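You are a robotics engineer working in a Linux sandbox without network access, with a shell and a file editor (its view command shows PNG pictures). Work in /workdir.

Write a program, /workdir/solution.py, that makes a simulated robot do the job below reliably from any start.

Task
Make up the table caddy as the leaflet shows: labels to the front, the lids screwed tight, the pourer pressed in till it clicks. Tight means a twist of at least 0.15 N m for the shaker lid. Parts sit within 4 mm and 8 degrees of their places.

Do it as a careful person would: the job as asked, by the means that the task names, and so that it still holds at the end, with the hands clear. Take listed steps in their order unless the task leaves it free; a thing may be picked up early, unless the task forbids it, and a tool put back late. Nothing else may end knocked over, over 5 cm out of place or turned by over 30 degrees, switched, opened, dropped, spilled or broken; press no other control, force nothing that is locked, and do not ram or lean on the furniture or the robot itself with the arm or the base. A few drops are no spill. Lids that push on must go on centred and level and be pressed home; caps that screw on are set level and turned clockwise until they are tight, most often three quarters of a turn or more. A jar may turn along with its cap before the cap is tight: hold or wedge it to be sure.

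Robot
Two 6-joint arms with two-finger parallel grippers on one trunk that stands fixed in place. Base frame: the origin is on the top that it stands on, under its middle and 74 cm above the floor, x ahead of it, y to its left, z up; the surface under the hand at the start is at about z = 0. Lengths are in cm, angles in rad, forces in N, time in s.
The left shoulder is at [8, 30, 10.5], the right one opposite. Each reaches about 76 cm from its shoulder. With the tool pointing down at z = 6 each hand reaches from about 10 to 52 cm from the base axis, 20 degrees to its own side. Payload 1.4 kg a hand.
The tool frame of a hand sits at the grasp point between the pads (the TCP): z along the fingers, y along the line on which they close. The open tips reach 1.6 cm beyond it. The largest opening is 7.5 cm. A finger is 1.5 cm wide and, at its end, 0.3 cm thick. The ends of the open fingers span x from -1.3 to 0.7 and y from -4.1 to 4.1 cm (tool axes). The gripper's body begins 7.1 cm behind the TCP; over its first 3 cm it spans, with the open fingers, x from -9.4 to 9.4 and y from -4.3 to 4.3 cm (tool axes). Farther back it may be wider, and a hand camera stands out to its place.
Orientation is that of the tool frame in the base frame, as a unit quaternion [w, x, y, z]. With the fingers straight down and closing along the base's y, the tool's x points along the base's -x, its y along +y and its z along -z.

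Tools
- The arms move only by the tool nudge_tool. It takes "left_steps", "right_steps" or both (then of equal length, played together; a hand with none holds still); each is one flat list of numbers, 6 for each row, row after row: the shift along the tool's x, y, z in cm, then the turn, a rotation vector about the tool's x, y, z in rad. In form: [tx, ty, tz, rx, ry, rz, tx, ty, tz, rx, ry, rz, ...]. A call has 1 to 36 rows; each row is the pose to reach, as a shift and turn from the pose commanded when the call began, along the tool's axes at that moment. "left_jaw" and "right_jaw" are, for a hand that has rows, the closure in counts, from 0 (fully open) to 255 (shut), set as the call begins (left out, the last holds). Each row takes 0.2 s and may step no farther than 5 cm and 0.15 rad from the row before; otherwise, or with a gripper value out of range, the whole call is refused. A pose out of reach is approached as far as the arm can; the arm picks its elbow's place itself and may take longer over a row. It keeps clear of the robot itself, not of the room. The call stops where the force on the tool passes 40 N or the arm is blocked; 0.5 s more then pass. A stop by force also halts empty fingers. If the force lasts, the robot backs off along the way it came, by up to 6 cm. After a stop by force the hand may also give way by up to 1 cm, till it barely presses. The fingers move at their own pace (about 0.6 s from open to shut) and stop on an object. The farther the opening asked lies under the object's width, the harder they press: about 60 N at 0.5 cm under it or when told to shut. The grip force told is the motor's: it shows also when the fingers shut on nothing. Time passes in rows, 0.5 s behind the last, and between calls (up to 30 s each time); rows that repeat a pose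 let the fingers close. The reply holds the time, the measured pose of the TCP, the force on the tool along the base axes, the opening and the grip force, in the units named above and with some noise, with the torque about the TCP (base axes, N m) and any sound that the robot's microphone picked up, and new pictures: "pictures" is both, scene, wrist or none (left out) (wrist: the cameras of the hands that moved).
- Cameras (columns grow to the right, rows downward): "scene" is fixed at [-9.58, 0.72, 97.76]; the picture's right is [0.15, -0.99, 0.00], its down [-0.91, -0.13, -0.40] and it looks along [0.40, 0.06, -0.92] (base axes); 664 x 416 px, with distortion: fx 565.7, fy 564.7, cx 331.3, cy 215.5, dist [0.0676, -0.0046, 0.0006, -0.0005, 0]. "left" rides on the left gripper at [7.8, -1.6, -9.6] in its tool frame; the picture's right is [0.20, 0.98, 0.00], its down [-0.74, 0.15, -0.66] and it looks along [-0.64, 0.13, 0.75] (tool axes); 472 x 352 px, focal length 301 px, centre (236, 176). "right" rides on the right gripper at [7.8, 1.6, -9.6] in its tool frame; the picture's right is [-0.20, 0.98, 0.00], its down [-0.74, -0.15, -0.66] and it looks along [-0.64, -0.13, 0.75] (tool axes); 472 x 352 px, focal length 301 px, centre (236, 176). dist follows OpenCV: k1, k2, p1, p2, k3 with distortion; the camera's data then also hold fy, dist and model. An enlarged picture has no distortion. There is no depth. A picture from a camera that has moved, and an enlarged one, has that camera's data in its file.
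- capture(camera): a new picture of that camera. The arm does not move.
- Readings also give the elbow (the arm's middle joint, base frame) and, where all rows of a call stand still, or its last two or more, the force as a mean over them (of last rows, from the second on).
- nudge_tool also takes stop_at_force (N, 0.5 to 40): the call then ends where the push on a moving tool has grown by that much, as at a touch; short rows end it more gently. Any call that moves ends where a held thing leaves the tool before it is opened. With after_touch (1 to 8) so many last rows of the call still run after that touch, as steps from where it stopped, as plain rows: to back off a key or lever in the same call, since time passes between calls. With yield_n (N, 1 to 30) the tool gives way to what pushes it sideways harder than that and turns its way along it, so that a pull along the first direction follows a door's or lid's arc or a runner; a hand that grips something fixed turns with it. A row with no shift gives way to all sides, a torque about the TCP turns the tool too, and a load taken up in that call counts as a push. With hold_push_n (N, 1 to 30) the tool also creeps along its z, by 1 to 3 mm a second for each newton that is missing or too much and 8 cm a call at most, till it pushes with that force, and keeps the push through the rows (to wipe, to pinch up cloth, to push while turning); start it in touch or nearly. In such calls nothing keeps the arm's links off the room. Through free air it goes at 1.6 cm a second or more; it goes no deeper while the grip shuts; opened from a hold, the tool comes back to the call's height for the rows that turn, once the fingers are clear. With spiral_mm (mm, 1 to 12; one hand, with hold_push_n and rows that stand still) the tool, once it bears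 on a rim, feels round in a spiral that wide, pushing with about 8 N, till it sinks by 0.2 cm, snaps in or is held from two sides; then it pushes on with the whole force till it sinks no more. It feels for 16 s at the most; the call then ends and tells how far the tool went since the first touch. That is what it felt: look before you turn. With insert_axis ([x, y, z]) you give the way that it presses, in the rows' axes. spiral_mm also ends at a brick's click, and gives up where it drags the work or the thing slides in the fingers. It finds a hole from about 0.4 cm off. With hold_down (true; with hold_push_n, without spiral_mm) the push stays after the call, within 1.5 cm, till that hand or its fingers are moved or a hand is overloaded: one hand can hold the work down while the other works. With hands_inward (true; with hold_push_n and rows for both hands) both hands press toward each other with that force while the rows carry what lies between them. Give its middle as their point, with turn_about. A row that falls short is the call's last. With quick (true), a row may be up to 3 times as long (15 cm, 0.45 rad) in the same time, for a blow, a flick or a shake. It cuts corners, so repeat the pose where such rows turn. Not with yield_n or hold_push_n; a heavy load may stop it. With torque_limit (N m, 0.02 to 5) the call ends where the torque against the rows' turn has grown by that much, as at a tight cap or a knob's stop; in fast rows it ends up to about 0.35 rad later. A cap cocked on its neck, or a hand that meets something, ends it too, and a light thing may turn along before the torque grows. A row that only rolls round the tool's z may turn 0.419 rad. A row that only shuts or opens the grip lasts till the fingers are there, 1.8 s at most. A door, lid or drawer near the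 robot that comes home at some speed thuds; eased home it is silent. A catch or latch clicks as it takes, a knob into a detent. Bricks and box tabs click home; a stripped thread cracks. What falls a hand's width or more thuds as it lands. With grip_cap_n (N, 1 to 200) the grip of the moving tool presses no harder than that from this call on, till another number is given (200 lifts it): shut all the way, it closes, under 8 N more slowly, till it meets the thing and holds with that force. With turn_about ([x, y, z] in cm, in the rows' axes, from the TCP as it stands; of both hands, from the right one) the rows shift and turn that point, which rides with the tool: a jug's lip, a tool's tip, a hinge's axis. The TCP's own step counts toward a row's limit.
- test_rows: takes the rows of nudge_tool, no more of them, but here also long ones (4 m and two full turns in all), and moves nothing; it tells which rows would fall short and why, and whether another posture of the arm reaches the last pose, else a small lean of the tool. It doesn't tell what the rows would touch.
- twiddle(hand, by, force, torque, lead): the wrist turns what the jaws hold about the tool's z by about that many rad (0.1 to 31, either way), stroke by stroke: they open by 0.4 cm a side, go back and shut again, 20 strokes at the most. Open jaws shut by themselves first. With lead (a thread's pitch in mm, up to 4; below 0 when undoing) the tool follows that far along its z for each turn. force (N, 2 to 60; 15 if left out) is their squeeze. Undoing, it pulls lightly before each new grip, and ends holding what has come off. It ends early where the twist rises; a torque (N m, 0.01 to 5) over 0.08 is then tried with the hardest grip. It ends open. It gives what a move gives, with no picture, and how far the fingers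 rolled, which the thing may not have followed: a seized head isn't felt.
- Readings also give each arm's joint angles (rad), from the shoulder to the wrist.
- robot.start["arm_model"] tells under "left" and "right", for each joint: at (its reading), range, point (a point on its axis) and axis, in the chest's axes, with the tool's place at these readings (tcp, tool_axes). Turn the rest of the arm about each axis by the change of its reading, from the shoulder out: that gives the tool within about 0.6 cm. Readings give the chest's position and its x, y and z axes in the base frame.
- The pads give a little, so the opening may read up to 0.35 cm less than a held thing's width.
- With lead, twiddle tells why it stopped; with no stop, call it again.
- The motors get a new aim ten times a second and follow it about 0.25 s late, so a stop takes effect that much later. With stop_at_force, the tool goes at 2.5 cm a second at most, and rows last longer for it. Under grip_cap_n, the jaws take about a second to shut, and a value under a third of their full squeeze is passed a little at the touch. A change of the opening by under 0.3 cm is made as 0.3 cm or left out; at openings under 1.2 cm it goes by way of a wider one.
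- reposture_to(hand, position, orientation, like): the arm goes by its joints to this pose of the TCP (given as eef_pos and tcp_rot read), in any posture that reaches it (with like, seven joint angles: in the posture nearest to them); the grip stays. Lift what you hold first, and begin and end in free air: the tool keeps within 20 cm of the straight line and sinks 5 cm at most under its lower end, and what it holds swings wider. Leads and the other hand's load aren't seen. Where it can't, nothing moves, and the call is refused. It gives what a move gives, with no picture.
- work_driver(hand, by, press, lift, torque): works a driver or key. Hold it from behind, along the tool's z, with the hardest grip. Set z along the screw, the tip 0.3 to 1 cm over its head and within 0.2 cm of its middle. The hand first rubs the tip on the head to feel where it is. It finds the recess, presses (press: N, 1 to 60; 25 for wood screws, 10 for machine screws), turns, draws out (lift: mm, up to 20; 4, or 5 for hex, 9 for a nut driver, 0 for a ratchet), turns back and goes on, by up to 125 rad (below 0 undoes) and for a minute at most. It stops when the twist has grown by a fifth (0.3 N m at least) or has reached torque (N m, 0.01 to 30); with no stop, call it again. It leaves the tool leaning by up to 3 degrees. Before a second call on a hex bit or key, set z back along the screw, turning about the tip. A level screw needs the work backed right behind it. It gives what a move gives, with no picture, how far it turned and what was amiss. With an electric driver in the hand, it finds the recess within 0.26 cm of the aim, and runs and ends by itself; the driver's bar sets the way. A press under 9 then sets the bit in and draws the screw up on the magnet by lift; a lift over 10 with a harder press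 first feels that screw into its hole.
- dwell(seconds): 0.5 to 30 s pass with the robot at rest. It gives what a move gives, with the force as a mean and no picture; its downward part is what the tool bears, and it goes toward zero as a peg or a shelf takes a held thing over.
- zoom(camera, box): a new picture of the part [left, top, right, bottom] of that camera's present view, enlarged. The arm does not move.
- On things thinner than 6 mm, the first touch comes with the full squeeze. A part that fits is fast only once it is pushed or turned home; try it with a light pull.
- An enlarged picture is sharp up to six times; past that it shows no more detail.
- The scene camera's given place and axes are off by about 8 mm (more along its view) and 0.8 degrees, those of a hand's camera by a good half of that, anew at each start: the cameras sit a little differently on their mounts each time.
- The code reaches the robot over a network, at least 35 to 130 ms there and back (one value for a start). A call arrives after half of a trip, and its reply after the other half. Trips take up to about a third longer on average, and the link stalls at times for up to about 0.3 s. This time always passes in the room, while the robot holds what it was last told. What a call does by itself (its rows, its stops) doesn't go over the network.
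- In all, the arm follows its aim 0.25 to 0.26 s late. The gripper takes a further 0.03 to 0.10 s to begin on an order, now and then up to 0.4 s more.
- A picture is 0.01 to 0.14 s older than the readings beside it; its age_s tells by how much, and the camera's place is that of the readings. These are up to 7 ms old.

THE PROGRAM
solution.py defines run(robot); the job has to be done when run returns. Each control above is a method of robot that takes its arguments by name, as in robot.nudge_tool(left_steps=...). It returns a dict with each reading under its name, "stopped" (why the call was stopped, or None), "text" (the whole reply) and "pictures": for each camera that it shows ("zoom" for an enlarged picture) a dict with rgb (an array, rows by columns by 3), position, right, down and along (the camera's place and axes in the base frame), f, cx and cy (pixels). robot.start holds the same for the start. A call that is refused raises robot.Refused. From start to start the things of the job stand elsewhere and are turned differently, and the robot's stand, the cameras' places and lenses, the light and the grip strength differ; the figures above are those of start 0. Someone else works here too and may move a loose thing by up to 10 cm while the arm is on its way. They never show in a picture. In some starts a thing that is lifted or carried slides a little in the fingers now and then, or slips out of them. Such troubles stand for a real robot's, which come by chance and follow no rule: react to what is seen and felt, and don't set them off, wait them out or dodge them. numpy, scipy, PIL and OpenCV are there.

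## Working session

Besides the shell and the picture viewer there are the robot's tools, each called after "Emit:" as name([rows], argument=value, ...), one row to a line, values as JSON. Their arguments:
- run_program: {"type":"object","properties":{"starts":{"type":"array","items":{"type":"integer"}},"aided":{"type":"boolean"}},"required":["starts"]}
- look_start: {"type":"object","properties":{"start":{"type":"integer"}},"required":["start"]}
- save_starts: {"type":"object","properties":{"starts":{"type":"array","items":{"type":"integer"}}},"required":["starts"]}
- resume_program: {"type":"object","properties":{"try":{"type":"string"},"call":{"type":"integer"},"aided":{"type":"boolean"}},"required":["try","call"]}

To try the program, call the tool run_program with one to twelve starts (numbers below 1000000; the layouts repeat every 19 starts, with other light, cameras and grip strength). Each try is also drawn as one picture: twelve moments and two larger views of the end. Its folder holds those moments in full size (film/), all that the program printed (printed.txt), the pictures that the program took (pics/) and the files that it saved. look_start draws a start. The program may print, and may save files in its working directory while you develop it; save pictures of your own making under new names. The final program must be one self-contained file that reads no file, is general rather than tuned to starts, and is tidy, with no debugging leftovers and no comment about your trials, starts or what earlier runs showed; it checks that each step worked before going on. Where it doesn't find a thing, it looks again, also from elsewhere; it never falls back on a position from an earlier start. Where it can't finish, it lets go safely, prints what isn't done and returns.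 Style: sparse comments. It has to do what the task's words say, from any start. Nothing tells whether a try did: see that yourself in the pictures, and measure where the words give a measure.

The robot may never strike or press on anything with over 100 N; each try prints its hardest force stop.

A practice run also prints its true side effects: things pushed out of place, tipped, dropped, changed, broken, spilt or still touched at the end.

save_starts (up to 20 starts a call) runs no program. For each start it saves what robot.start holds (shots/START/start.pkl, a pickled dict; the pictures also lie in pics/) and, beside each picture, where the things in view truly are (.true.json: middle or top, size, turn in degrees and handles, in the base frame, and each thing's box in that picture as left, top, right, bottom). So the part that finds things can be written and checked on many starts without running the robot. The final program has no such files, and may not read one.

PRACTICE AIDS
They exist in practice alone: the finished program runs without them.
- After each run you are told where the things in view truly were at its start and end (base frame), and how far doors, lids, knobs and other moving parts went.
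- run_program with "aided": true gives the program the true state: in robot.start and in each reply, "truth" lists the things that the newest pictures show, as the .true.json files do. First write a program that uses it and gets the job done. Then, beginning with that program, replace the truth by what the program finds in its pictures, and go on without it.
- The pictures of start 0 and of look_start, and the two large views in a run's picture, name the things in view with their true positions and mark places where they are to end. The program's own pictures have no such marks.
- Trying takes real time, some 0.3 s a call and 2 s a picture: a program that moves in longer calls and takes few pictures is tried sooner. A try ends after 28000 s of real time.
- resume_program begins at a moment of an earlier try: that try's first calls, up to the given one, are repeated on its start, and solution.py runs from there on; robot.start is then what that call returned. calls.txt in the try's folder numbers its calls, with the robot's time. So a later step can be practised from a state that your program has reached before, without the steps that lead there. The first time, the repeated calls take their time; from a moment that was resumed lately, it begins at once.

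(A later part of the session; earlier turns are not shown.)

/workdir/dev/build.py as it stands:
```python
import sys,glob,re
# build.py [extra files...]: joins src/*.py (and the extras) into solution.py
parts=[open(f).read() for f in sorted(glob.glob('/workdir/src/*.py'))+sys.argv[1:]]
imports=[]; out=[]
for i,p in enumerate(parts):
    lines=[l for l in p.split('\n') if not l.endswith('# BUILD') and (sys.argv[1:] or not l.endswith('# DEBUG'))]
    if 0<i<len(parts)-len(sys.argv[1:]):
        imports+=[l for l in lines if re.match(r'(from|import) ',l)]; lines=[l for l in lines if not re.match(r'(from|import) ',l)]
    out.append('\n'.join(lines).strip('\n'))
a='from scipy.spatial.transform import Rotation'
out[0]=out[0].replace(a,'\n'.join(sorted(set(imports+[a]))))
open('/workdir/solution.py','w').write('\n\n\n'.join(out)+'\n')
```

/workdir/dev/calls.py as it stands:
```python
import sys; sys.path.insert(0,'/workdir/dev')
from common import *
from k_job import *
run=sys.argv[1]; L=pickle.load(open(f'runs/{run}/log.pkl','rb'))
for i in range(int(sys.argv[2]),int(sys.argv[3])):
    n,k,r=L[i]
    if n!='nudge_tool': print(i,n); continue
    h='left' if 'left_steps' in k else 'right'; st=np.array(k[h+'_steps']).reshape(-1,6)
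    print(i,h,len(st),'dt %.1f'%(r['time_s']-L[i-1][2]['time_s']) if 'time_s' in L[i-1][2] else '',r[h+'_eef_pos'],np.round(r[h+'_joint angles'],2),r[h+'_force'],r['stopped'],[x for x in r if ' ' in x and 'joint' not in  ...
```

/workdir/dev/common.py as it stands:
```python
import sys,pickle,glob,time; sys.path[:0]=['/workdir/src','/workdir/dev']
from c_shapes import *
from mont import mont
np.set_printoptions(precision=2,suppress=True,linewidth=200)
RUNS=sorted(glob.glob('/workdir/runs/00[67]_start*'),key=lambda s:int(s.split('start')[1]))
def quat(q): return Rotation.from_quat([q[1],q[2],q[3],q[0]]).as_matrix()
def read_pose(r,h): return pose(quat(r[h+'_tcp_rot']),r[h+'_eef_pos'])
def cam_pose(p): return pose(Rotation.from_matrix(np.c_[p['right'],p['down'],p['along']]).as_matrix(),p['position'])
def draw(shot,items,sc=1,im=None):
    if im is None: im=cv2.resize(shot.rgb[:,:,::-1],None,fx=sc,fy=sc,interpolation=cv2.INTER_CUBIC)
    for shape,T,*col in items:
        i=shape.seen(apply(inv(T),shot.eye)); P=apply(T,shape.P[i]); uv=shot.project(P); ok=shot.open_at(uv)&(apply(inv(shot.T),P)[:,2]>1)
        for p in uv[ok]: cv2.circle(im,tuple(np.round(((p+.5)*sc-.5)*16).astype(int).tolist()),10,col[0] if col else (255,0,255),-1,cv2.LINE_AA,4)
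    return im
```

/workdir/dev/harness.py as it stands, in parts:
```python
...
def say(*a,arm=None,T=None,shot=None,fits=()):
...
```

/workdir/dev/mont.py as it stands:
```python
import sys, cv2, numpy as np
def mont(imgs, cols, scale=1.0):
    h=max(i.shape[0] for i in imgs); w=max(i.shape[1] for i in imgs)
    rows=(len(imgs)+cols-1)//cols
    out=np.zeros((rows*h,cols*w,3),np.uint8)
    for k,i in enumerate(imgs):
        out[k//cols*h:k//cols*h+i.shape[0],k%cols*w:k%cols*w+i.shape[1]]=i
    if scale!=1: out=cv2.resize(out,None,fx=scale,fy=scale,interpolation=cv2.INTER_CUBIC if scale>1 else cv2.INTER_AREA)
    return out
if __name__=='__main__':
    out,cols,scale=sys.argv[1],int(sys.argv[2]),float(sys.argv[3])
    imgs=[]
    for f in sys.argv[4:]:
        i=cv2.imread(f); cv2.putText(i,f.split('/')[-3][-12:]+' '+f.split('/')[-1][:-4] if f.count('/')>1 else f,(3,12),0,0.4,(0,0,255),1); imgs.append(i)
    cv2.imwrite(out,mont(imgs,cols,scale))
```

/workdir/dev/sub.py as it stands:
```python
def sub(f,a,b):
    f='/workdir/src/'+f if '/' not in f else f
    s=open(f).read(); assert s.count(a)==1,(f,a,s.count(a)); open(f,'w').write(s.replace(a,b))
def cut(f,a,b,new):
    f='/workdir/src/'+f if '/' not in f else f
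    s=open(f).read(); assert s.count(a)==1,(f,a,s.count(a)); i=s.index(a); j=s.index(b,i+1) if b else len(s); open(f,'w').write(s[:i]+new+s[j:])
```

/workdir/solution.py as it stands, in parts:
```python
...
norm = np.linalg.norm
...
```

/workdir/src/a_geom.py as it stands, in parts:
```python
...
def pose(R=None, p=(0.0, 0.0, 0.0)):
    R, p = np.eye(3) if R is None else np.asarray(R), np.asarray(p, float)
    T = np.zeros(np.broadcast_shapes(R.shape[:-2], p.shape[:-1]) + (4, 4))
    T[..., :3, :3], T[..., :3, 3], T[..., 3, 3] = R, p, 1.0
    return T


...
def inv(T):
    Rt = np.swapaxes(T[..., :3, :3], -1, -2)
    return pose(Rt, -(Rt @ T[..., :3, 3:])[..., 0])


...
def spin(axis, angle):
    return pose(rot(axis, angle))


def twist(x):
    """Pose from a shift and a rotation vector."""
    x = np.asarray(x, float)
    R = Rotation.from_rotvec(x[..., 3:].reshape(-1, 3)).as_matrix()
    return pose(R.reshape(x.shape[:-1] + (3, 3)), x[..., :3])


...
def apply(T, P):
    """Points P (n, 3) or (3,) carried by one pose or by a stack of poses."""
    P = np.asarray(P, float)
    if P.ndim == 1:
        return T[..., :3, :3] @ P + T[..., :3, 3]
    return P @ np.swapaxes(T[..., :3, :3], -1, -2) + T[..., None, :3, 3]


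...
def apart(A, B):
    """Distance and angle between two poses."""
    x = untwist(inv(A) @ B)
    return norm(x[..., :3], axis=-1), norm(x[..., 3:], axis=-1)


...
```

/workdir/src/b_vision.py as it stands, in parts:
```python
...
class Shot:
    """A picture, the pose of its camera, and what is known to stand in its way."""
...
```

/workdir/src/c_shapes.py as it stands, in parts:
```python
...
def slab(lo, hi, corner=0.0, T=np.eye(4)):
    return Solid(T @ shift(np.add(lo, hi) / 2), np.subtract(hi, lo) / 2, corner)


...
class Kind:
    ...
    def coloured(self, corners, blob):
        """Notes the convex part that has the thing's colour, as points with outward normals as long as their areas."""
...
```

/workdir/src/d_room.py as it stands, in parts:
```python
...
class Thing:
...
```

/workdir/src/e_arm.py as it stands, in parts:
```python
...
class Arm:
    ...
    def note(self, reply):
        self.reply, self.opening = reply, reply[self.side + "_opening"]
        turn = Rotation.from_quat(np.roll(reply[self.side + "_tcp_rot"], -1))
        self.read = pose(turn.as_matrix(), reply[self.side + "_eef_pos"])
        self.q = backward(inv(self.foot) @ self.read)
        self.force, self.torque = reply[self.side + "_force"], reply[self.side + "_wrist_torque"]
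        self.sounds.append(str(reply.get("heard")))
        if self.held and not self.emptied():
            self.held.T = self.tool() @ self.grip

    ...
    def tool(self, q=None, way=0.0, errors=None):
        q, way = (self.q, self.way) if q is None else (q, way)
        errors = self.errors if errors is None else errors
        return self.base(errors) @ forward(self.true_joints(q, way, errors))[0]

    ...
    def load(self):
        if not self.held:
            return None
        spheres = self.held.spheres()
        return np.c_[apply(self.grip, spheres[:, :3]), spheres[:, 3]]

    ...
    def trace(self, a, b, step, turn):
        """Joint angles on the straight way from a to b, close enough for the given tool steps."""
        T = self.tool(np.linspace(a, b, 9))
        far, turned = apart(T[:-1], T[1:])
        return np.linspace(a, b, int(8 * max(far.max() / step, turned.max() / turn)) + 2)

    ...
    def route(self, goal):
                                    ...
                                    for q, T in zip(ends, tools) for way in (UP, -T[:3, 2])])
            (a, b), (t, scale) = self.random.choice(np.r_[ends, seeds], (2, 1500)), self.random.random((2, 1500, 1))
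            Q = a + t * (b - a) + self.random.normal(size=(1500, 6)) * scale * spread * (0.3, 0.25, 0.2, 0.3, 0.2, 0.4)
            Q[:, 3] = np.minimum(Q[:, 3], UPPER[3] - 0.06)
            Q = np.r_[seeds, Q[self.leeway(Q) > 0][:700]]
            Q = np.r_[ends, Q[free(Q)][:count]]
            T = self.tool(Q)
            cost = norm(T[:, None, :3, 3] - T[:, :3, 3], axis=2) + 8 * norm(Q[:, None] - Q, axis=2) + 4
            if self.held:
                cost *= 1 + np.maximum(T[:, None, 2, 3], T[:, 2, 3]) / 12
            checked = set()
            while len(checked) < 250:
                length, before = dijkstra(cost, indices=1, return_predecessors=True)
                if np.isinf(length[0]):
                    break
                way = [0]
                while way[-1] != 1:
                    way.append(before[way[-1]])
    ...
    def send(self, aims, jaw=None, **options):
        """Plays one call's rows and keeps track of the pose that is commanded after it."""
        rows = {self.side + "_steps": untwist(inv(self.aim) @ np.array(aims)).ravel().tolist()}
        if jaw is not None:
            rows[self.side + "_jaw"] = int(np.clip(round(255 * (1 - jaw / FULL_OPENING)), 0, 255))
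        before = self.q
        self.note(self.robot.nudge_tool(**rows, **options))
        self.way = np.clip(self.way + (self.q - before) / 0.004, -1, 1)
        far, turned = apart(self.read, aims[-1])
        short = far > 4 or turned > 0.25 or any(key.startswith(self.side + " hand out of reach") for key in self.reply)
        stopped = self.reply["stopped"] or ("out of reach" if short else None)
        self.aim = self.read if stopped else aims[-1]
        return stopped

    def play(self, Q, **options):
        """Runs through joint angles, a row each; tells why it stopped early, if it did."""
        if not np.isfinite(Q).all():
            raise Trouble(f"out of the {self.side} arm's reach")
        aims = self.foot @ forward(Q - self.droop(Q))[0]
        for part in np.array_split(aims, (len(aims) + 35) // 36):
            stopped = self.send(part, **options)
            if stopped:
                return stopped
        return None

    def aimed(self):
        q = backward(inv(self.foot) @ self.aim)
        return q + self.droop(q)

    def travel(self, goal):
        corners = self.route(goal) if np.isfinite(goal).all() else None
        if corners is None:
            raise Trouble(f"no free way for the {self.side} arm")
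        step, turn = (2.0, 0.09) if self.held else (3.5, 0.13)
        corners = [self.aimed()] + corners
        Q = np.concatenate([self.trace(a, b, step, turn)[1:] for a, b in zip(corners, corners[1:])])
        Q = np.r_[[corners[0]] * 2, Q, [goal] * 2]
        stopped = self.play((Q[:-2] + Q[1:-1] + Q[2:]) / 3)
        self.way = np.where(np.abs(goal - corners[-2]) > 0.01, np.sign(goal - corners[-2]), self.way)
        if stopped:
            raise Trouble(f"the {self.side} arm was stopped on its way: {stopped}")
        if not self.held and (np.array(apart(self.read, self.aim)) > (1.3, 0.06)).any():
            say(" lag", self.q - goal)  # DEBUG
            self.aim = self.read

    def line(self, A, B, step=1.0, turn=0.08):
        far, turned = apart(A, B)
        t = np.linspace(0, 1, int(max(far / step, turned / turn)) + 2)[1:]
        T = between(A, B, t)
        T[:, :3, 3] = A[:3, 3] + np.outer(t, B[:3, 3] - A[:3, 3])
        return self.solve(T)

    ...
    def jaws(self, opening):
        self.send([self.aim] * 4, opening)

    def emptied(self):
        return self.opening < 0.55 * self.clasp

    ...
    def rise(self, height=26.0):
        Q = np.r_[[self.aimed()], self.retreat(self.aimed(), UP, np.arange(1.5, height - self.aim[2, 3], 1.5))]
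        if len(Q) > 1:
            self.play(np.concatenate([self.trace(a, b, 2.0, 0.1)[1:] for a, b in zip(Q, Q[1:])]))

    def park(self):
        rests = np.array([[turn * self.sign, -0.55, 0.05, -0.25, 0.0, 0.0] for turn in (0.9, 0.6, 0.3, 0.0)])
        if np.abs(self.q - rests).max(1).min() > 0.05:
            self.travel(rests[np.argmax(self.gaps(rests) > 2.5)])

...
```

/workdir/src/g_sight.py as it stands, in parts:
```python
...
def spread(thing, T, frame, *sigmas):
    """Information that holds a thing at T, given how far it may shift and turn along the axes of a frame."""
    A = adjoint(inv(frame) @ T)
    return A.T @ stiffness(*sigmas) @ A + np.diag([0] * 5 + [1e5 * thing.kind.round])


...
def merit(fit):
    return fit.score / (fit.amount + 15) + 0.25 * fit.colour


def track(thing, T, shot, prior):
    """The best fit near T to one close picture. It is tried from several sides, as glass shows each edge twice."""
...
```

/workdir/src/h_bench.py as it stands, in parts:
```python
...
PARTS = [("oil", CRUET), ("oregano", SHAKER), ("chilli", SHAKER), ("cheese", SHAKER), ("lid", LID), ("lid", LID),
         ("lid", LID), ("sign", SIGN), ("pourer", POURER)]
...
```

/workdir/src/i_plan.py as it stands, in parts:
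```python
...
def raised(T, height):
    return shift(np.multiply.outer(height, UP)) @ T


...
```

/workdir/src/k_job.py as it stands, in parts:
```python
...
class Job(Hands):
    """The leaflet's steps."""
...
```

```bash
cd /workdir && export OMP_NUM_THREADS=1; cat > dev/x6.py <<'E'
LOUD=3
def _run(robot):
    b=Job(robot); a=b.arms[0]
    b.room.unknown=[slab((14, -75, 0), (70, 75, 16))]
    for arm in b.arms: arm.rise(); arm.jaws(0)
    for arm in b.arms: arm.park()
    goals=[np.array(g) for g in ([0.3,0.1,0.2,-0.9,0.2,0.5],[-0.4,0.0,0.1,-0.6,-0.3,-0.8],[0.6,-0.2,0.0,-0.5,0.3,1.0])]
    def tour(tag):
        for g in goals:
            a.play(a.trace(a.aimed(),g,3,0.12)); a.play(np.array([g,g]))
            print(tag,(a.q-g).round(3),np.round(apart(a.read,a.aim),3))
    tour('true')
    a.aim=a.aim@twist(np.array([0.8,0,0.3,0.02,0.04,0]))
    tour('off')
    for k in range(2):
        r=a.reply; T=a.read; t=r['time_s']
        r=robot.reposture_to(hand='left',position=r['left_eef_pos'],orientation=r['left_tcp_rot'],like=r['left_joint angles'])
        print(r['text'][:500], r['time_s']-t); a.note(r); print('moved',apart(T,a.read)); a.aim=T
        tour('resynced')
E
python dev/build.py dev/harness.py dev/x6.py
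```

```text
(no output)
```

Emit:
run_program(starts=[21], aided=true)

```text
start 21: the program ran to its end; ended at 82 s after 32 calls; force stops 0; side effects: none; picture: runs/025_start21/film.png
truly, at the start (base frame, cm): cheese shaker middle [37.6, 54.3, 4.9], turned -8.0 degrees; chilli shaker middle [46.7, 45.5, 4.9], turned -147.0 degrees; oregano shaker middle [42.6, -2.7, 4.9], turned -22.0 degrees; oil cruet middle [43.3, -16.9, 7.1], turned 156.0 degrees; table number sign middle [33.7, -10.0, 8.4], turned -88.0 degrees; shaker lid middle [31.8, 38.8, 1.7], turned -123.0 degrees; shaker lid middle [30.7, 50.2, 1.7], turned -90.0 degrees; shaker lid middle [26.1, -5.8, 1.7], turned -88.0 degrees; oil pourer middle [26.9, -14.8, 4.1], turned -88.0 degrees; napkin middle [36.2, -37.1, 1.6], its own corners [[40.2, -40.3, 0.1], [35.0, -46.2, 1.6], [25.8, -34.1, 0.1], [46.0, -24.5, 0.1]], 34% lying open; sign rest middle [33.7, -10.0, 2.6], turned -88.0 degrees; grey parts board middle [34.2, -10.0, 1.1], turned -88.0 degrees; white parts board middle [36.7, 46.0, 0.4], turned -90.0 degrees
truly, at the end (base frame, cm): cheese shaker middle [37.6, 54.3, 4.9], turned -8.0 degrees; chilli shaker middle [46.7, 45.5, 4.9], turned -147.0 degrees; oregano shaker middle [42.6, -2.7, 4.9], turned -22.0 degrees; oil cruet middle [43.3, -16.9, 7.1], turned 156.0 degrees; table number sign middle [33.7, -10.0, 8.4], turned -88.0 degrees; shaker lid middle [31.8, 38.8, 1.7], turned -123.0 degrees; shaker lid middle [30.7, 50.2, 1.7], turned -90.0 degrees; shaker lid middle [26.1, -5.8, 1.7], turned -88.0 degrees; oil pourer middle [26.9, -14.8, 4.1], turned -88.0 degrees; white parts board middle [36.7, 46.0, 0.4], turned -90.0 degrees; napkin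 middle [36.2, -37.1, 1.6], its own corners [[40.2, -40.3, 0.1], [35.0, -46.2, 1.6], [25.8, -34.1, 0.1], [46.0, -24.5, 0.1]], 34% lying open; table caddy middle [37.7, 18.0, 2.5], turned -90.0 degrees
true [ 0.   -0.01 -0.01  0.01 -0.   -0.  ] [0.37 0.01]
true [ 0.    0.    0.01 -0.01  0.01  0.01] [0.35 0.01]
true [-0.    0.01  0.   -0.   -0.   -0.  ] [0.33 0.01]
off [ 0.02  0.   -0.03  0.03  0.04 -0.01] [1.54 0.05]
off [ 0.02  0.03 -0.01  0.01  0.03  0.  ] [1.44 0.05]
off [-0.01  0.01 -0.03  0.02  0.04 -0.  ] [0.55 0.04]
time_s: 48.7
left_eef_pos: [32.75, 50.37, 27.33]
left_tcp_rot: [-0.361, 0.702, -0.608, -0.088]
left_force: [-1.2, 0.3, -0.1]
left_wrist_torque: [-0.01, -0.02, 0.0]
left_opening: 0.0
left_grip_force: 30.0
left_joint angles: [-0.588, -0.185, 0.0, 1.543, 1.089, 1.915, 1.0]
left_elbow: [3.6, 28.4, 36.51]
right_eef_pos: [18.43, -45.61, 29.39]
right_tcp_rot: [0.328, 0.403, 0.84, -0.157]
right_force: [0.3, -0.2, 0.9]
right_wrist_torque: [-0.01, -0.01, 0.02]
right_opening: 0.0
right_grip_force: 35.4
rig 0.8000000000000043
moved (np.float64(0.049999999999997505), np.float64(0.003426916919774015))
resynced [ 0.   -0.01  0.    0.    0.    0.  ] [0.32 0.01]
resynced [ 0.    0.    0.01 -0.01  0.01  0.01] [0.34 0.01]
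resynced [-0.    0.    0.01 -0.   -0.   -0.  ] [0.29 0.01]
time_s: 65.5
left_eef_pos: [32.99, 49.91, 26.69]
left_tcp_rot: [-0.358, 0.699, -0.615, -0.068]
left_force: [0.1, 0.6, -0.8]
left_wrist_torque: [0.0, 0.02, 0.02]
left_opening: 0.0
left_grip_force: 30.8
left_joint angles: [-0.597, -0.199, 0.0, 1.578, 1.066, 1.864, 0.995]
left_elbow: [3.38, 28.2, 36.41]
right_eef_pos: [18.43, -45.59, 29.39]
right_tcp_rot: [0.328, 0.403, 0.84, -0.157]
right_force: [0.7, -0.2, -0.3]
right_wrist_torque: [0.01, 0.03, 0.01]
right_opening: 0.0
right_grip_force: 35.1
righ 0.7999999999999972
moved (np.float64(0.030000000000005134), np.float64(0.003450869586348059))
resynced [ 0.   -0.01  0.    0.    0.01  0.  ] [0.26 0.01]
resynced [ 0.   -0.    0.01 -0.01  0.    0.  ] [0.27 0.01]
resynced [-0.    0.    0.01 -0.01 -0.01 -0.01] [0.36 0.01]
calls 33 cpu 1
```

```bash
cd /workdir && export OMP_NUM_THREADS=1; cat > dev/jumps.py <<'E'
# jumps.py RUNPREFIX : things whose truth jumped while no hand was near
import pickle,sys,glob,numpy as np
for pat in sys.argv[1:]:
 for d in sorted(glob.glob(f'/workdir/runs/{pat}*')):
  try: L=pickle.load(open(d+'/log.pkl','rb'))
  except Exception: continue
  last={}; out=[]; hands=None; near={}
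  for i,(n,k,r) in enumerate(L):
    if 'left_eef_pos' in r: hands=np.array([r['left_eef_pos'],r['right_eef_pos']])
    if 'left the tool' in str(r.get('stopped')): out.append(f'{i} SLIP')
    ts=[t for t in r.get('truth') or [] if 'size' in t]
    for key,(c,j) in last.items():
        if np.linalg.norm(hands-c,axis=1).min()<6.5: near[key]=i
    for t in ts:
        c=np.array(t['centre']); key=t['name']
        if 'lid' in key:
            ks=[k for k in last if k.startswith('lid')]
            near_k=[k for k in ks if np.linalg.norm(last[k][0]-c)<1.0]
            if near_k: key=near_k[0]
            elif len(ks)<3: key='lid%d'%len(ks)
            else:
                free=[k for k in ks if not any(np.linalg.norm(last[k][0]-u['centre'])<1.0 for u in ts if 'lid' in u['name'])]
                key=min(free or ks,key=lambda k:np.linalg.norm(last[k][0]-c)-20*(near.get(k,-9)>=last[k][1]))
        if key in last and np.linalg.norm(last[key][0]-c)>1.0 and near.get(key,-9)<last[key][1] and np.linalg.norm(hands-c,axis=1).min()>6.5:
            out.append(f'{last[key][1]}-{i} {key} {last[key][0]}->{c} hand {np.linalg.norm(hands-last[key][0],axis=1).min():.0f}')
        last[key]=(c,i)
  print(d.split('/')[-1],len(L),'; '.join(out[:8]))
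E
python dev/jumps.py 012 013 022 023 024; grep -h " shut " runs/02[234]*/lines.txt | sed 's/.*op \([0-9.]*\).*/\1/' | sort -n | uniq -c | tr '\n' ';'
```

```text
012_start12 115 
012_start13 221 210-211 table caddy [37.7 18.   2.5]->[37.1 15.9  2.5] hand 9; 218-219 oil cruet [ 30.7 -18.8   7.1]->[ 29.3 -20.7   7.1] hand 12; 218-219 table number sign [ 31.2 -10.8   8.4]->[ 25.5 -15.6   8.5] hand 8; 218-219 lid2 [26.6 -4.4  1.7]->[25.5 -6.3  1.7] hand 12; 218-219 oil pourer [ 23.4 -12.4   2. ]->[ 21.7 -14.2   2. ] hand 14; 218-219 table caddy [37.1 15.2  2.5]->[37.3 13.8  2.5] hand 25
012_start15 137 
012_start7 152 
013_start4 201 
022_start20 640 
022_start21 952 
023_start20 714 122-123 chilli shaker [39.9 33.2  4.9]->[35.8 29.3  4.9] hand 12
023_start22 657 221-222 lid1 [25.7 40.2  1.7]->[34.5 37.7  1.7] hand 10
023_start24 709 
023_start26 633 
024_start21 631 85 SLIP; 519 SLIP; 521-522 lid1 [36.2 21.8  8.9]->[37.5 22.1  9.2] hand 13; 523-524 lid2 [36.4 14.   8.9]->[36.5 12.8  9.2] hand 14; 525-526 lid1 [36.2 21.9  9. ]->[37.4 22.   9.2] hand 12; 527-528 cheese shaker [36.2 29.7  5.1]->[40.1 29.6  5.1] hand 11; 527-528 chilli shaker [36.8 22.   5.4]->[39.7 21.9  5.4] hand 12; 527-528 oregano shaker [36.5 13.6  5.4]->[38.3 14.2  5.1] hand 17
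024_start24 800 
024_start30 687 
024_start31 702 
      1 0.48;      2 0.55;      4 0.57;      3 2.31;      5 2.33;      3 2.35;      1 2.38;      2 4.2;      3 4.21;      2 4.22;      2 4.23;      2 4.24;      7 4.25;      2 4.27;      6 4.28;      4 4.29;     14 4.55;     20 4.56;     20 4.58;      1 4.6;      1 4.64;      1 4.65;      1 4.75;      1 4.88;      1 4.9;      7 5.49;      4 5.5;
```

```bash
cd /workdir && export OMP_NUM_THREADS=1; awk '$1>=112 && $1<=150' runs/023_start20/lines.txt | grep -v "marks\|lower" | cut -c1-170 | head -14; echo; awk '$1>=210 && $1<=250' runs/023_start22/lines.txt | grep -v "marks\|lower" | cut -c1-170 | head -14; echo; grep -B4 -A6 "grasp:" runs/024_start30/lines.txt | cut -c1-170; python dev/calls.py 023_start20 118 125;  python dev/calls.py 023_start22 218 224
```

```text
116    measure cheese 1 0.81 0.71 121 0.71 #12 cheese d[-0.06  0.06  0.  ] t0/0 y0
119    measure cheese 2 0.79 0.66 248 0.68 #13 cheese d[-0.03  0.12  0.  ] t0/0 y0 faced
119  pocketed cheese d[-0.03  0.12  0.  ] t0/0 y0 faced
122    measure chilli 1 0.77 0.68 146 0.63 #14 chilli d[-0.25 -0.1   0.  ] t0/0 y0
124    measure chilli 2 0.50 0.44 298 0.33 #15 BAD chilli d[3.83 3.79 0.  ] t0/0 y16
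132    seek chilli 0.87 0.70 465 0.78 [36. 29.  1.]
134    measure chilli 1 0.85 0.73 150 0.74 #16 chilli d[-0.19  0.02  0.  ] t0/0 y1
136    measure chilli 2 0.85 0.71 307 0.69 #17 chilli d[-0.16  0.01  0.  ] t0/0 y1
138    measure chilli 3 0.85 0.70 463 0.69 #18 chilli d[-0.13 -0.01  0.  ] t0/0 y1
138  leg chilli d[-0.13 -0.01  0.  ] t0/0 y1 faced left tilt -15 w4.6 cost 1.1 final
141    pregrasp 0.81 0.70 157 [ 0.05 -0.02 -0.03] #19 chilli d[-0.01 -0.03 -0.03] t1/0 y1 faced
147    shut F [0.1, 0.4, 0.2] Mz -0.03 op 4.55 err [-0.03 -0.03 -0.07] 0.3
149    hold 0.73 0.63 113 [ 0.05 -0.02 -0.08  0.14 -0.07  0.09] #20 chilli d[ 0.05  0.03 -0.07] t2/1 y0 faced

215    measure oregano 1 0.80 0.69 134 0.69 #33 oregano d[-0.07 -0.11  0.  ] t0/0 y-0
218    measure oregano 2 0.80 0.67 256 0.65 #34 oregano d[-0.04 -0.14  0.  ] t0/0 y1 faced
218  pocketed oregano d[-0.04 -0.14  0.  ] t0/0 y1 faced
221    measure lid 1 0.81 0.73 83 0.78 #35 lid d[-0.2  -0.21  0.  ] t0/0 y0
223    measure lid 2 0.87 0.71 172 0.88 #36 lid d[-0.16 -0.09  0.  ] t0/0 y0
223  leg lid d[-0.16 -0.09  0.  ] t0/0 y0 left tilt 0 w4.4 cost 3.6 final
226    pregrasp 0.77 0.83 74 [ 0.02  0.08 -0.1 ] #37 lid d[-0.13 -0.01 -0.1 ] t0/0 y0
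231    shut F [0.2, 0.5, -0.2] Mz 0.01 op 4.24 err [-0.06 -0.02 -0.01] 0.3
233    hold 0.73 0.68 59 [-0.02  0.05 -0.14 -0.03  1.01  0.  ] #38 lid d[-0.15 -0.03 -0.03] t2/0 y0
235    hold 0.83 0.78 60 [-0.   -0.    0.03 -0.15 -0.51  0.  ] #39 lid d[ 0.09 -0.07 -0.27] t0/1 y0
235    spot 0.73 85 [-0.04 -0.07  0.02] #40 cheese d[-0.09 -0.14  0.02] t1/0 y-0 faced
235    poise F [-1.2, 0.2, 0.1] Mz -0.04 op 4.24 err [ 0.09  0.25 -0.19] 1.0
238    hold 0.84 0.80 60 [ 0.   -0.   -0.   -0.04  0.04  0.  ] #41 lid d[ 0.13 -0.13 -0.22] t1/0 y0
238    spot 0.71 81 [-0.03 -0.06  0.03] #42 cheese d[-0.08 -0.14  0.03] t1/0 y-1 faced

412    measure lid 1 0.79 0.72 73 0.78 #55 lid d[-0.27 -0.08  0.  ] t0/0 y0
414    measure lid 2 0.84 0.68 164 0.87 #56 lid d[-0.21 -0.05  0.  ] t0/0 y0
414  leg lid d[-0.21 -0.05  0.  ] t0/0 y0 right tilt 0 w4.4 cost 3.7 final
417    pregrasp 0.36 0.36 74 [-0.22 -1.19 -0.14] #57 BAD lid d[-0.43 -1.24 -0.14] t0/0 y0
417   grasp:1728 < fetch:1887 < cap:1943 < persist:2075
snap trouble418 call 417
420   caddy at 0.70 390 [ 0.07  0.01 -0.01] #58 caddy d[-0.08 -0.08 -0.23] t0/0 y0
422    measure lid 1 0.52 0.41 75 0.74 #59 BAD lid d[-0.46  0.46  0.19] t23/0 y0
424    measure lid 2 0.88 0.72 163 0.88 #60 lid d[-0.01 -0.11  0.  ] t0/0 y0
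424  leg lid d[-0.01 -0.11  0.  ] t0/0 y0 right tilt 0 w4.4 cost 3.7 final
428    pregrasp 0.74 0.82 87 [ 0.02 -0.1   0.04] #61 lid d[ 0.02 -0.21  0.04] t0/0 y0
118 right 20 dt 4.7 [27.64, -0.6, 12.07] [ 0.55 -0.02  0.    2.23  0.4   0.9   1.59] [-0.8, -0.6, -0.4] None []
119 zoom
120 right 20  [18.65, -45.55, 29.36] [-0.89 -0.55  0.    1.62  1.32  1.58  0.01] [0.1, 0.3, -1.1] None []
121 left 11 dt 2.9 [32.85, 29.04, 16.88] [ 0.01 -0.8   0.    2.46  0.6   1.79  1.56] [2.0, 0.9, 1.0] None []
122 zoom
123 left 29  [33.76, 33.73, 15.76] [ 0.06 -0.85  0.    2.65  0.39  1.64 -1.87] [-0.3, -0.1, 1.3] None []
124 zoom
218 zoom
219 right 25  [18.68, -45.83, 29.57] [-0.9  -0.55  0.    1.62  1.31  1.57  0.  ] [-0.4, 0.3, 0.6] None []
220 left 13 dt 3.4 [35.35, 35.16, 8.12] [-0.36  0.38  0.    1.61  1.42  1.5   1.29] [0.1, -0.1, 0.7] None []
221 zoom
222 left 15  [19.04, 39.86, 9.48] [-1.57  0.25  0.    2.36  1.41  0.82  0.53] [0.1, 0.3, 0.1] None []
223 zoom
```

```bash
cd /workdir && export OMP_NUM_THREADS=1
cat > dev/x6.py <<'E'
LOUD=3
def _run(robot):
    b=Job(robot); a=b.arms[0]
    b.room.unknown=[slab((14, -75, 0), (70, 75, 16))]
    for arm in b.arms: arm.rise(); arm.jaws(0)
    for arm in b.arms: arm.park()
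    goals=[np.array(g) for g in ([0.3,0.1,0.2,-0.9,0.2,0.5],[-0.4,0.0,0.1,-0.6,-0.3,-0.8],[0.6,-0.2,0.0,-0.5,0.3,1.0])]
    def tour(tag):
        for g in goals:
            a.play(a.trace(a.aimed(),g,3,0.12)); a.play(np.array([g,g]))
            print(tag,(1000*(a.q-g)).round(0),np.round(apart(a.read,a.aim),3))
    tour('true'); tour('true')
    a.aim=a.aim@twist(np.array([0.8,0,0.3,0.02,0.04,0]))
    tour('off')
    r=a.reply; T=a.read; t=r['time_s']
    r=robot.reposture_to(hand='left',position=a.aim[:3,3].tolist(),orientation=np.roll(Rotation.from_matrix(a.aim[:3,:3]).as_quat(),1).tolist(),like=r['left_joint angles'])
    print(r['text'].split('\n')[-3:], r['stopped'],r['time_s']-t); a.note(r); print('off',apart(a.aim,a.read))
    tour('resynced');tour('resynced')
E
python dev/build.py dev/harness.py dev/x6.py
```

```text
(no output)
```

Emit:
run_program(starts=[21])

```text
start 21: the program ran to its end; ended at 95 s after 37 calls; force stops 0; side effects: none; picture: runs/026_start21/film.png
truly, at the start (base frame, cm): cheese shaker middle [37.6, 54.3, 4.9], turned -8.0 degrees; chilli shaker middle [46.7, 45.5, 4.9], turned -147.0 degrees; oregano shaker middle [42.6, -2.7, 4.9], turned -22.0 degrees; oil cruet middle [43.3, -16.9, 7.1], turned 156.0 degrees; table number sign middle [33.7, -10.0, 8.4], turned -88.0 degrees; shaker lid middle [31.8, 38.8, 1.7], turned -123.0 degrees; shaker lid middle [30.7, 50.2, 1.7], turned -90.0 degrees; shaker lid middle [26.1, -5.8, 1.7], turned -88.0 degrees; oil pourer middle [26.9, -14.8, 4.1], turned -88.0 degrees; napkin middle [36.2, -37.1, 1.6], its own corners [[40.2, -40.3, 0.1], [35.0, -46.2, 1.6], [25.8, -34.1, 0.1], [46.0, -24.5, 0.1]], 34% lying open; sign rest middle [33.7, -10.0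, 2.6], turned -88.0 degrees; grey parts board middle [34.2, -10.0, 1.1], turned -88.0 degrees; white parts board middle [36.7, 46.0, 0.4], turned -90.0 degrees
truly, at the end (base frame, cm): cheese shaker middle [37.6, 54.3, 4.9], turned -8.0 degrees; chilli shaker middle [46.7, 45.5, 4.9], turned -147.0 degrees; oregano shaker middle [42.6, -2.7, 4.9], turned -22.0 degrees; oil cruet middle [43.3, -16.9, 7.1], turned 156.0 degrees; table number sign middle [33.7, -10.0, 8.4], turned -88.0 degrees; shaker lid middle [31.8, 38.8, 1.7], turned -123.0 degrees; shaker lid middle [30.7, 50.2, 1.7], turned -90.0 degrees; shaker lid middle [26.1, -5.8, 1.7], turned -88.0 degrees; oil pourer middle [26.9, -14.8, 4.1], turned -88.0 degrees; white parts board middle [36.7, 46.0, 0.4], turned -90.0 degrees; napkin middle [36.2, -37.1, 1.6], its own corners [[40.2, -40.3, 0.1], [35.0, -46.2, 1.6], [25.8, -34.1, 0.1], [46.0, -24.5, 0.1]], 34% lying open; table caddy middle [37.7, 18.0, 2.5], turned -90.0 degrees
true [  3.  -2. -10.  11.  -6.  -5.] [0.31 0.01]
true [ 1.  4.  6. -6.  8.  8.] [0.32 0.01]
true [-3.  9.  0.  1. -7. -8.] [0.4  0.02]
true [ 6. -6. -3.  7. -2.  3.] [0.34 0.01]
true [ 2.  4.  7. -4.  6.  2.] [0.37 0.01]
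true [-7.  3.  7. -5. -2. -1.] [0.4  0.01]
off [ 18.  -3. -15.  17.  41.  -2.] [1.51 0.05]
off [ 20.  31. -13.  11.  31.   6.] [1.47 0.06]
off [-10.   9. -24.  15.  40.  -6.] [0.56 0.04]
['right_elbow: [-1.3, -20.81, 33.1]', 'chest position: [0.01, 0.01, 10.52]', 'chest axes: [[1.0, 0.0, 0.0], [0.0, 1.0, 0.0], [0.0, 0.0, 1.0]]'] None 0.8999999999999986
off (np.float64(0.1922426297619495), np.float64(0.0077340086163339376))
resynced [ 7. -5. -8.  9. -2.  2.] [0.46 0.01]
resynced [ 5.  3.  5. -3.  3.  1.] [0.34 0.01]
resynced [ -7.  -3.  17. -14.  -0.  -6.] [0.43 0.01]
resynced [  2.  -2. -10.  12.   4.  11.] [0.36 0.01]
resynced [ 5.  2.  8. -6.  2.  1.] [0.34 0.01]
resynced [-5.  4.  6. -6. -4. -5.] [0.37 0.01]
calls 38 cpu 1
```

```bash
cd /workdir && export OMP_NUM_THREADS=1; cat dev/sub.py; python - <<'E'
import sys; sys.path.insert(0,'dev')
from sub import *
f='src/e_arm.py'
sub(f,'''        if self.held and not self.emptied():
            self.held.T''','''        if self.held:
            self.held.T''')
cut(f,'        far, turned = apart(self.read, aims[-1])\n        short','    def play','''        far, turned = apart(self.read, aims[-1])
        short = any(key.startswith(self.side + " hand out of reach") for key in self.reply)
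        stopped = self.reply["stopped"] or ("out of reach" if short else None)
        self.aim = self.read if stopped else aims[-1]
        return stopped or ("blocked" if far > 4 or turned > 0.25 else None)

    def anchor(self):
        """Commands the aim outright, since rows only ever add to the last command."""
        turn = np.roll(Rotation.from_matrix(self.aim[:3, :3]).as_quat(), 1)
        with contextlib.suppress(self.robot.Refused):
            self.note(self.robot.reposture_to(hand=self.side, position=self.aim[:3, 3].tolist(), orientation=turn.tolist(),
                                              like=self.reply[self.side + "_joint angles"]))

''')
cut(f,'        if not self.held and (np.array(apart(self.read, self.aim))','    def line','''        far, turned = apart(self.tool(), self.tool(goal))
        if far > 0.85 or turned > (0.06 if self.held else 0.035):
            say(" lag", self.q - goal, far, turned)  # DEBUG
            self.anchor()

''')
sub(f,'return self.opening < 0.55 * self.clasp','return self.opening < min(0.5 * self.clasp, 0.2)')
E
head -20 src/a_geom.py; python - <<'E'
import pickle,glob,sys
sys.path.insert(0,'/workdir/dev')
from common import *
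E
```

```text
def sub(f,a,b):
    f='/workdir/src/'+f if '/' not in f else f
    s=open(f).read(); assert s.count(a)==1,(f,a,s.count(a)); open(f,'w').write(s.replace(a,b))
def cut(f,a,b,new):
    f='/workdir/src/'+f if '/' not in f else f
    s=open(f).read(); assert s.count(a)==1,(f,a,s.count(a)); i=s.index(a); j=s.index(b,i+1) if b else len(s); open(f,'w').write(s[:i]+new+s[j:])
"""Makes up the table caddy with two arms, guided by their hand cameras. Lengths in cm, angles in rad."""
import copy
import itertools
from dataclasses import dataclass, field

import cv2
import numpy as np
from scipy.spatial.transform import Rotation

UP = np.array([0.0, 0.0, 1.0])
norm = np.linalg.norm


class Trouble(Exception):
    """A step did not work; it may be tried afresh."""


# ---------------------------------------------------------------- poses

def pose(R=None, p=(0.0, 0.0, 0.0)):
```

```bash
cd /workdir && export OMP_NUM_THREADS=1; sed -i 's/^import copy$/import contextlib\nimport copy/' src/a_geom.py; cat dev/common.py; cat > dev/h3.py <<'E'
from common import *
from k_job import *
import glob,time
KINDS=dict(PARTS)
class A: pass
def seat(side):
    s=1 if side=='left' else -1
    return pose(Rotation.from_matrix(np.c_[[.2*s,.98,0],[-.74,.15*s,-.66],[-.64,.13*s,.75]]).as_matrix(),(7.8,-1.6*s,-9.6))
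rng=np.random.default_rng(int(sys.argv[1]))
def cands(thing,T,shot,tool):
    fits=[track(thing,T,shot,spread(thing,T,tool,0.2,0.06,0.2,0.012,0.05,0.012))]
    for drop in (0.7,2,4):
        S=raised(T,-drop)
        fits.append(track(thing,S,shot,spread(thing,S,tool,0.6,0.06,0.6,0.012,0.15,0.012)))
    return [coloured(thing,f,[shot]) for f in fits]
def gap(th,A,B):
    return norm(apply(A,th.kind.middle)-apply(B,th.kind.middle)), np.degrees(norm(A[:3,2]-B[:3,2]))
for d in sorted(glob.glob('runs/02[34]*'))[int(sys.argv[1])::2]:
    S=pickle.load(open(d+'/shots.pkl','rb'))
    for i,(n,tag,p,fits,truth) in enumerate(S):
        if not tag.startswith('hold') or rng.random()<0.55: continue
        shot=Shot(p,p['T']); shot.covered=p['covered']; shot.arm=A(); shot.arm.tint=p['tint']; shot.screens=[]
        name,T=fits[0]; th=Thing(name,KINDS[name],T); tool=shot.T@inv(seat(p['side']))
        t=time.time(); f=cands(th,T,shot,tool); m=[merit(x) for x in f]; k=1+np.argmax(m[1:])
        out='%s %d %s near %.2f a%.0f wide %+.2f a%.0f d%.1f/%.0f'%(d[-7:],i,name[:4],m[0],f[0].amount,m[k]-m[0],f[k].amount,*gap(th,T,f[k].T))
        dz,da=rng.uniform(0.5,min(4,th.kind.height/2.5)),rng.normal()*0.12
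        P=raised(tool@spin(1,da)@inv(tool)@T,dz)
        f=cands(th,P,shot,tool); m=[merit(x) for x in f]; k=1+np.argmax(m[1:])
        print(out,'| slip %.1f/%.0f near %.2f d%.1f wide %+.2f d%.1f/%.0f'%(dz,57*da,m[0],gap(th,T,f[0].T)[0],m[k]-m[0],*gap(th,T,f[k].T)),'%.1fs'%(time.time()-t),flush=True)
E
(python dev/h3.py 0 > v/h0.txt &  python dev/h3.py 1 > v/h1.txt; wait); cat v/h0.txt v/h1.txt | wc -l; cat v/h0.txt v/h1.txt | cut -c6- | awk 'NR%2==0' | head -50
```

```text
import sys,pickle,glob,time; sys.path[:0]=['/workdir/src','/workdir/dev']
from c_shapes import *
from mont import mont
np.set_printoptions(precision=2,suppress=True,linewidth=200)
RUNS=sorted(glob.glob('/workdir/runs/00[67]_start*'),key=lambda s:int(s.split('start')[1]))
def quat(q): return Rotation.from_quat([q[1],q[2],q[3],q[0]]).as_matrix()
def read_pose(r,h): return pose(quat(r[h+'_tcp_rot']),r[h+'_eef_pos'])
def cam_pose(p): return pose(Rotation.from_matrix(np.c_[p['right'],p['down'],p['along']]).as_matrix(),p['position'])
def draw(shot,items,sc=1,im=None):
    if im is None: im=cv2.resize(shot.rgb[:,:,::-1],None,fx=sc,fy=sc,interpolation=cv2.INTER_CUBIC)
    for shape,T,*col in items:
        i=shape.seen(apply(inv(T),shot.eye)); P=apply(T,shape.P[i]); uv=shot.project(P); ok=shot.open_at(uv)&(apply(inv(shot.T),P)[:,2]>1)
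        for p in uv[ok]: cv2.circle(im,tuple(np.round(((p+.5)*sc-.5)*16).astype(int).tolist()),10,col[0] if col else (255,0,255),-1,cv2.LINE_AA,4)
    return im
112
20 10 chee near 0.81 a104 wide -0.00 a103 d0.0/0 | slip 3.0/9 near 0.49 d3.2 wide +0.32 d0.0/0 0.7s
20 21 chil near 0.76 a101 wide -0.00 a101 d0.0/1 | slip 0.5/-16 near 0.69 d0.2 wide +0.04 d0.7/10 0.8s
20 50 lid near 0.76 a54 wide -0.00 a54 d0.0/0 | slip 0.6/6 near 0.75 d0.1 wide +0.01 d0.0/0 0.5s
20 59 lid near 0.80 a54 wide +0.00 a54 d0.0/0 | slip 0.7/-1 near 0.80 d0.0 wide +0.00 d0.0/0 0.5s
20 73 oil near 0.64 a93 wide -0.00 a93 d0.2/1 | slip 3.8/10 near 0.22 d3.2 wide +0.41 d0.2/1 0.6s
20 81 oil near 0.83 a96 wide -0.01 a87 d0.0/0 | slip 1.3/13 near 0.56 d1.3 wide +0.26 d0.0/0 0.7s
20 87 oil near 0.68 a110 wide -0.00 a111 d0.0/0 | slip 0.7/-9 near 0.59 d0.4 wide +0.09 d0.0/0 0.9s
24 5 chee near 0.78 a101 wide -0.00 a101 d0.0/0 | slip 1.3/-2 near 0.64 d1.0 wide +0.14 d0.0/0 0.9s
24 16 chil near 0.84 a98 wide +0.00 a98 d0.0/0 | slip 3.1/7 near 0.52 d3.3 wide +0.31 d0.0/0 0.7s
24 19 chil near 0.78 a99 wide -0.00 a98 d0.0/0 | slip 3.3/-5 near 0.60 d3.0 wide +0.17 d0.0/0 0.6s
24 30 oreg near 0.79 a96 wide +0.02 a97 d0.5/5 | slip 1.7/-7 near 0.59 d2.0 wide +0.21 d0.5/5 0.7s
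24 38 lid near 0.85 a62 wide +0.01 a62 d0.0/0 | slip 0.7/12 near 0.68 d0.8 wide +0.17 d0.0/0 0.5s
24 55 lid near 0.63 a51 wide -0.00 a51 d0.0/0 | slip 0.7/-4 near 0.63 d0.1 wide +0.01 d0.0/0 0.5s
24 77 pour near 0.45 a20 wide -0.03 a23 d0.2/4 | slip 0.6/4 near 0.48 d0.2 wide -0.04 d0.1/0 0.5s
24 88 pour near 0.46 a19 wide +0.02 a18 d0.2/1 | slip 1.6/5 near 0.25 d1.1 wide +0.23 d0.2/6 0.5s
24 100 pour near 0.47 a23 wide -0.00 a23 d0.3/2 | slip 1.7/1 near 0.00 d1.6 wide +0.48 d0.2/6 0.4s
24 107 pour near 0.50 a22 wide -0.01 a23 d0.2/3 | slip 1.6/-7 near 0.00 d2.1 wide +0.51 d0.0/1 0.4s
21 10 chee near 0.69 a101 wide -0.01 a98 d0.4/3 | slip 2.2/7 near 0.49 d2.2 wide +0.21 d0.4/3 0.6s
21 23 chil near 0.76 a100 wide -0.00 a100 d0.0/0 | slip 0.6/2 near 0.70 d0.1 wide +0.06 d0.0/0 0.6s
21 34 oreg near 0.61 a125 wide +0.00 a125 d0.1/0 | slip 1.3/-6 near 0.54 d1.1 wide +0.08 d0.1/1 0.7s
21 59 lid near 0.80 a60 wide -0.00 a60 d0.0/0 | slip 0.7/-4 near 0.79 d0.1 wide +0.01 d0.0/0 0.4s
21 70 oil near 0.56 a122 wide +0.18 a141 d1.2/3 | slip 1.6/7 near 0.49 d1.6 wide +0.25 d1.2/3 0.8s
30 7 chee near 0.72 a100 wide +0.00 a100 d0.0/0 | slip 3.1/-10 near 0.50 d3.1 wide +0.22 d0.0/0 0.7s
30 16 chil near 0.72 a84 wide -0.00 a84 d0.0/0 | slip 2.5/4 near 0.45 d2.4 wide +0.27 d0.0/0 0.7s
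30 33 oreg near 0.63 a108 wide -0.02 a108 d0.4/6 | slip 2.1/-0 near 0.48 d2.1 wide +0.15 d0.0/0 0.7s
30 50 lid near 0.64 a56 wide +0.00 a56 d0.0/0 | slip 0.5/-4 near 0.64 d0.0 wide +0.01 d0.0/0 0.5s
30 63 lid near 0.70 a58 wide +0.00 a58 d0.0/0 | slip 0.5/1 near 0.69 d0.1 wide +0.01 d0.0/0 0.5s
30 73 oil near 0.66 a97 wide -0.00 a97 d0.0/1 | slip 2.2/4 near 0.51 d1.9 wide +0.14 d0.0/0 0.6s
30 81 oil near 0.73 a126 wide +0.00 a126 d0.0/0 | slip 2.7/-14 near 0.52 d2.9 wide +0.21 d0.0/0 0.8s
22 8 chee near 0.79 a107 wide -0.00 a107 d0.0/0 | slip 0.9/-9 near 0.73 d0.7 wide +0.06 d0.0/0 0.7s
22 28 oreg near 0.70 a103 wide -0.01 a104 d0.1/2 | slip 2.0/-5 near 0.48 d1.6 wide +0.21 d0.1/2 0.7s
22 48 lid near 0.79 a55 wide -0.00 a55 d0.0/0 | slip 0.6/9 near 0.78 d0.1 wide +0.02 d0.0/0 0.5s
22 71 oil near 0.59 a97 wide -0.03 a117 d0.5/3 | slip 2.3/14 near 0.40 d2.3 wide +0.13 d0.4/8 0.8s
22 73 oil near 0.72 a97 wide +0.03 a108 d0.3/1 | slip 0.6/-4 near 0.69 d0.1 wide +0.03 d0.2/3 0.7s
22 89 pour near 0.77 a95 wide +0.01 a94 d0.0/0 | slip 1.5/1 near 0.46 d1.3 wide +0.31 d0.2/0 0.6s
22 92 pour near 0.76 a92 wide +0.00 a92 d0.0/0 | slip 2.1/-6 near 0.40 d2.0 wide +0.36 d0.0/0 0.6s
22 100 sign near 0.79 a49 wide +0.00 a49 d0.0/0 | slip 3.5/-0 near 0.45 d3.5 wide +0.34 d0.0/0 0.5s
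26 18 chil near 0.81 a109 wide -0.00 a109 d0.0/0 | slip 2.7/-11 near 0.52 d2.6 wide +0.27 d0.6/10 0.8s
26 36 lid near 0.88 a60 wide +0.00 a60 d0.0/0 | slip 0.7/-10 near 0.66 d0.0 wide +0.22 d0.0/0 0.5s
26 44 lid near 0.76 a55 wide +0.00 a57 d0.0/0 | slip 0.5/-8 near 0.77 d0.0 wide -0.00 d0.0/0 0.5s
26 61 oil near 0.70 a83 wide +0.00 a83 d0.0/0 | slip 1.1/2 near 0.55 d0.5 wide +0.15 d0.0/0 0.7s
26 73 oil near 0.70 a111 wide -0.00 a112 d0.0/0 | slip 2.0/6 near 0.52 d2.0 wide +0.18 d0.0/0 0.8s
26 84 pour near 0.77 a95 wide -0.01 a95 d0.1/0 | slip 1.0/-1 near 0.76 d0.1 wide +0.01 d0.0/0 0.6s
24 8 chee near 0.82 a96 wide +0.00 a96 d0.0/0 | slip 1.8/5 near 0.63 d1.5 wide +0.19 d0.0/0 0.7s
24 44 lid near 0.81 a52 wide +0.00 a52 d0.0/0 | slip 0.7/-3 near 0.80 d0.1 wide +0.00 d0.0/0 0.4s
24 52 lid near 0.77 a52 wide +0.00 a52 d0.0/0 | slip 0.7/0 near 0.76 d0.1 wide +0.01 d0.0/0 0.4s
24 83 pour near 0.68 a75 wide +0.00 a75 d0.0/0 | slip 1.3/-4 near 0.60 d0.5 wide +0.08 d0.1/0 0.5s
24 101 pour near 0.66 a75 wide +0.00 a75 d0.1/0 | slip 1.3/-15 near 0.37 d1.6 wide +0.30 d0.1/0 0.5s
24 117 pour near 0.79 a88 wide +0.00 a88 d0.0/0 | slip 0.9/13 near 0.64 d0.7 wide +0.15 d0.0/0 0.5s
31 22 chil near 0.74 a96 wide -0.00 a96 d0.0/0 | slip 1.3/-8 near 0.60 d1.1 wide +0.15 d0.0/0 0.7s
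```

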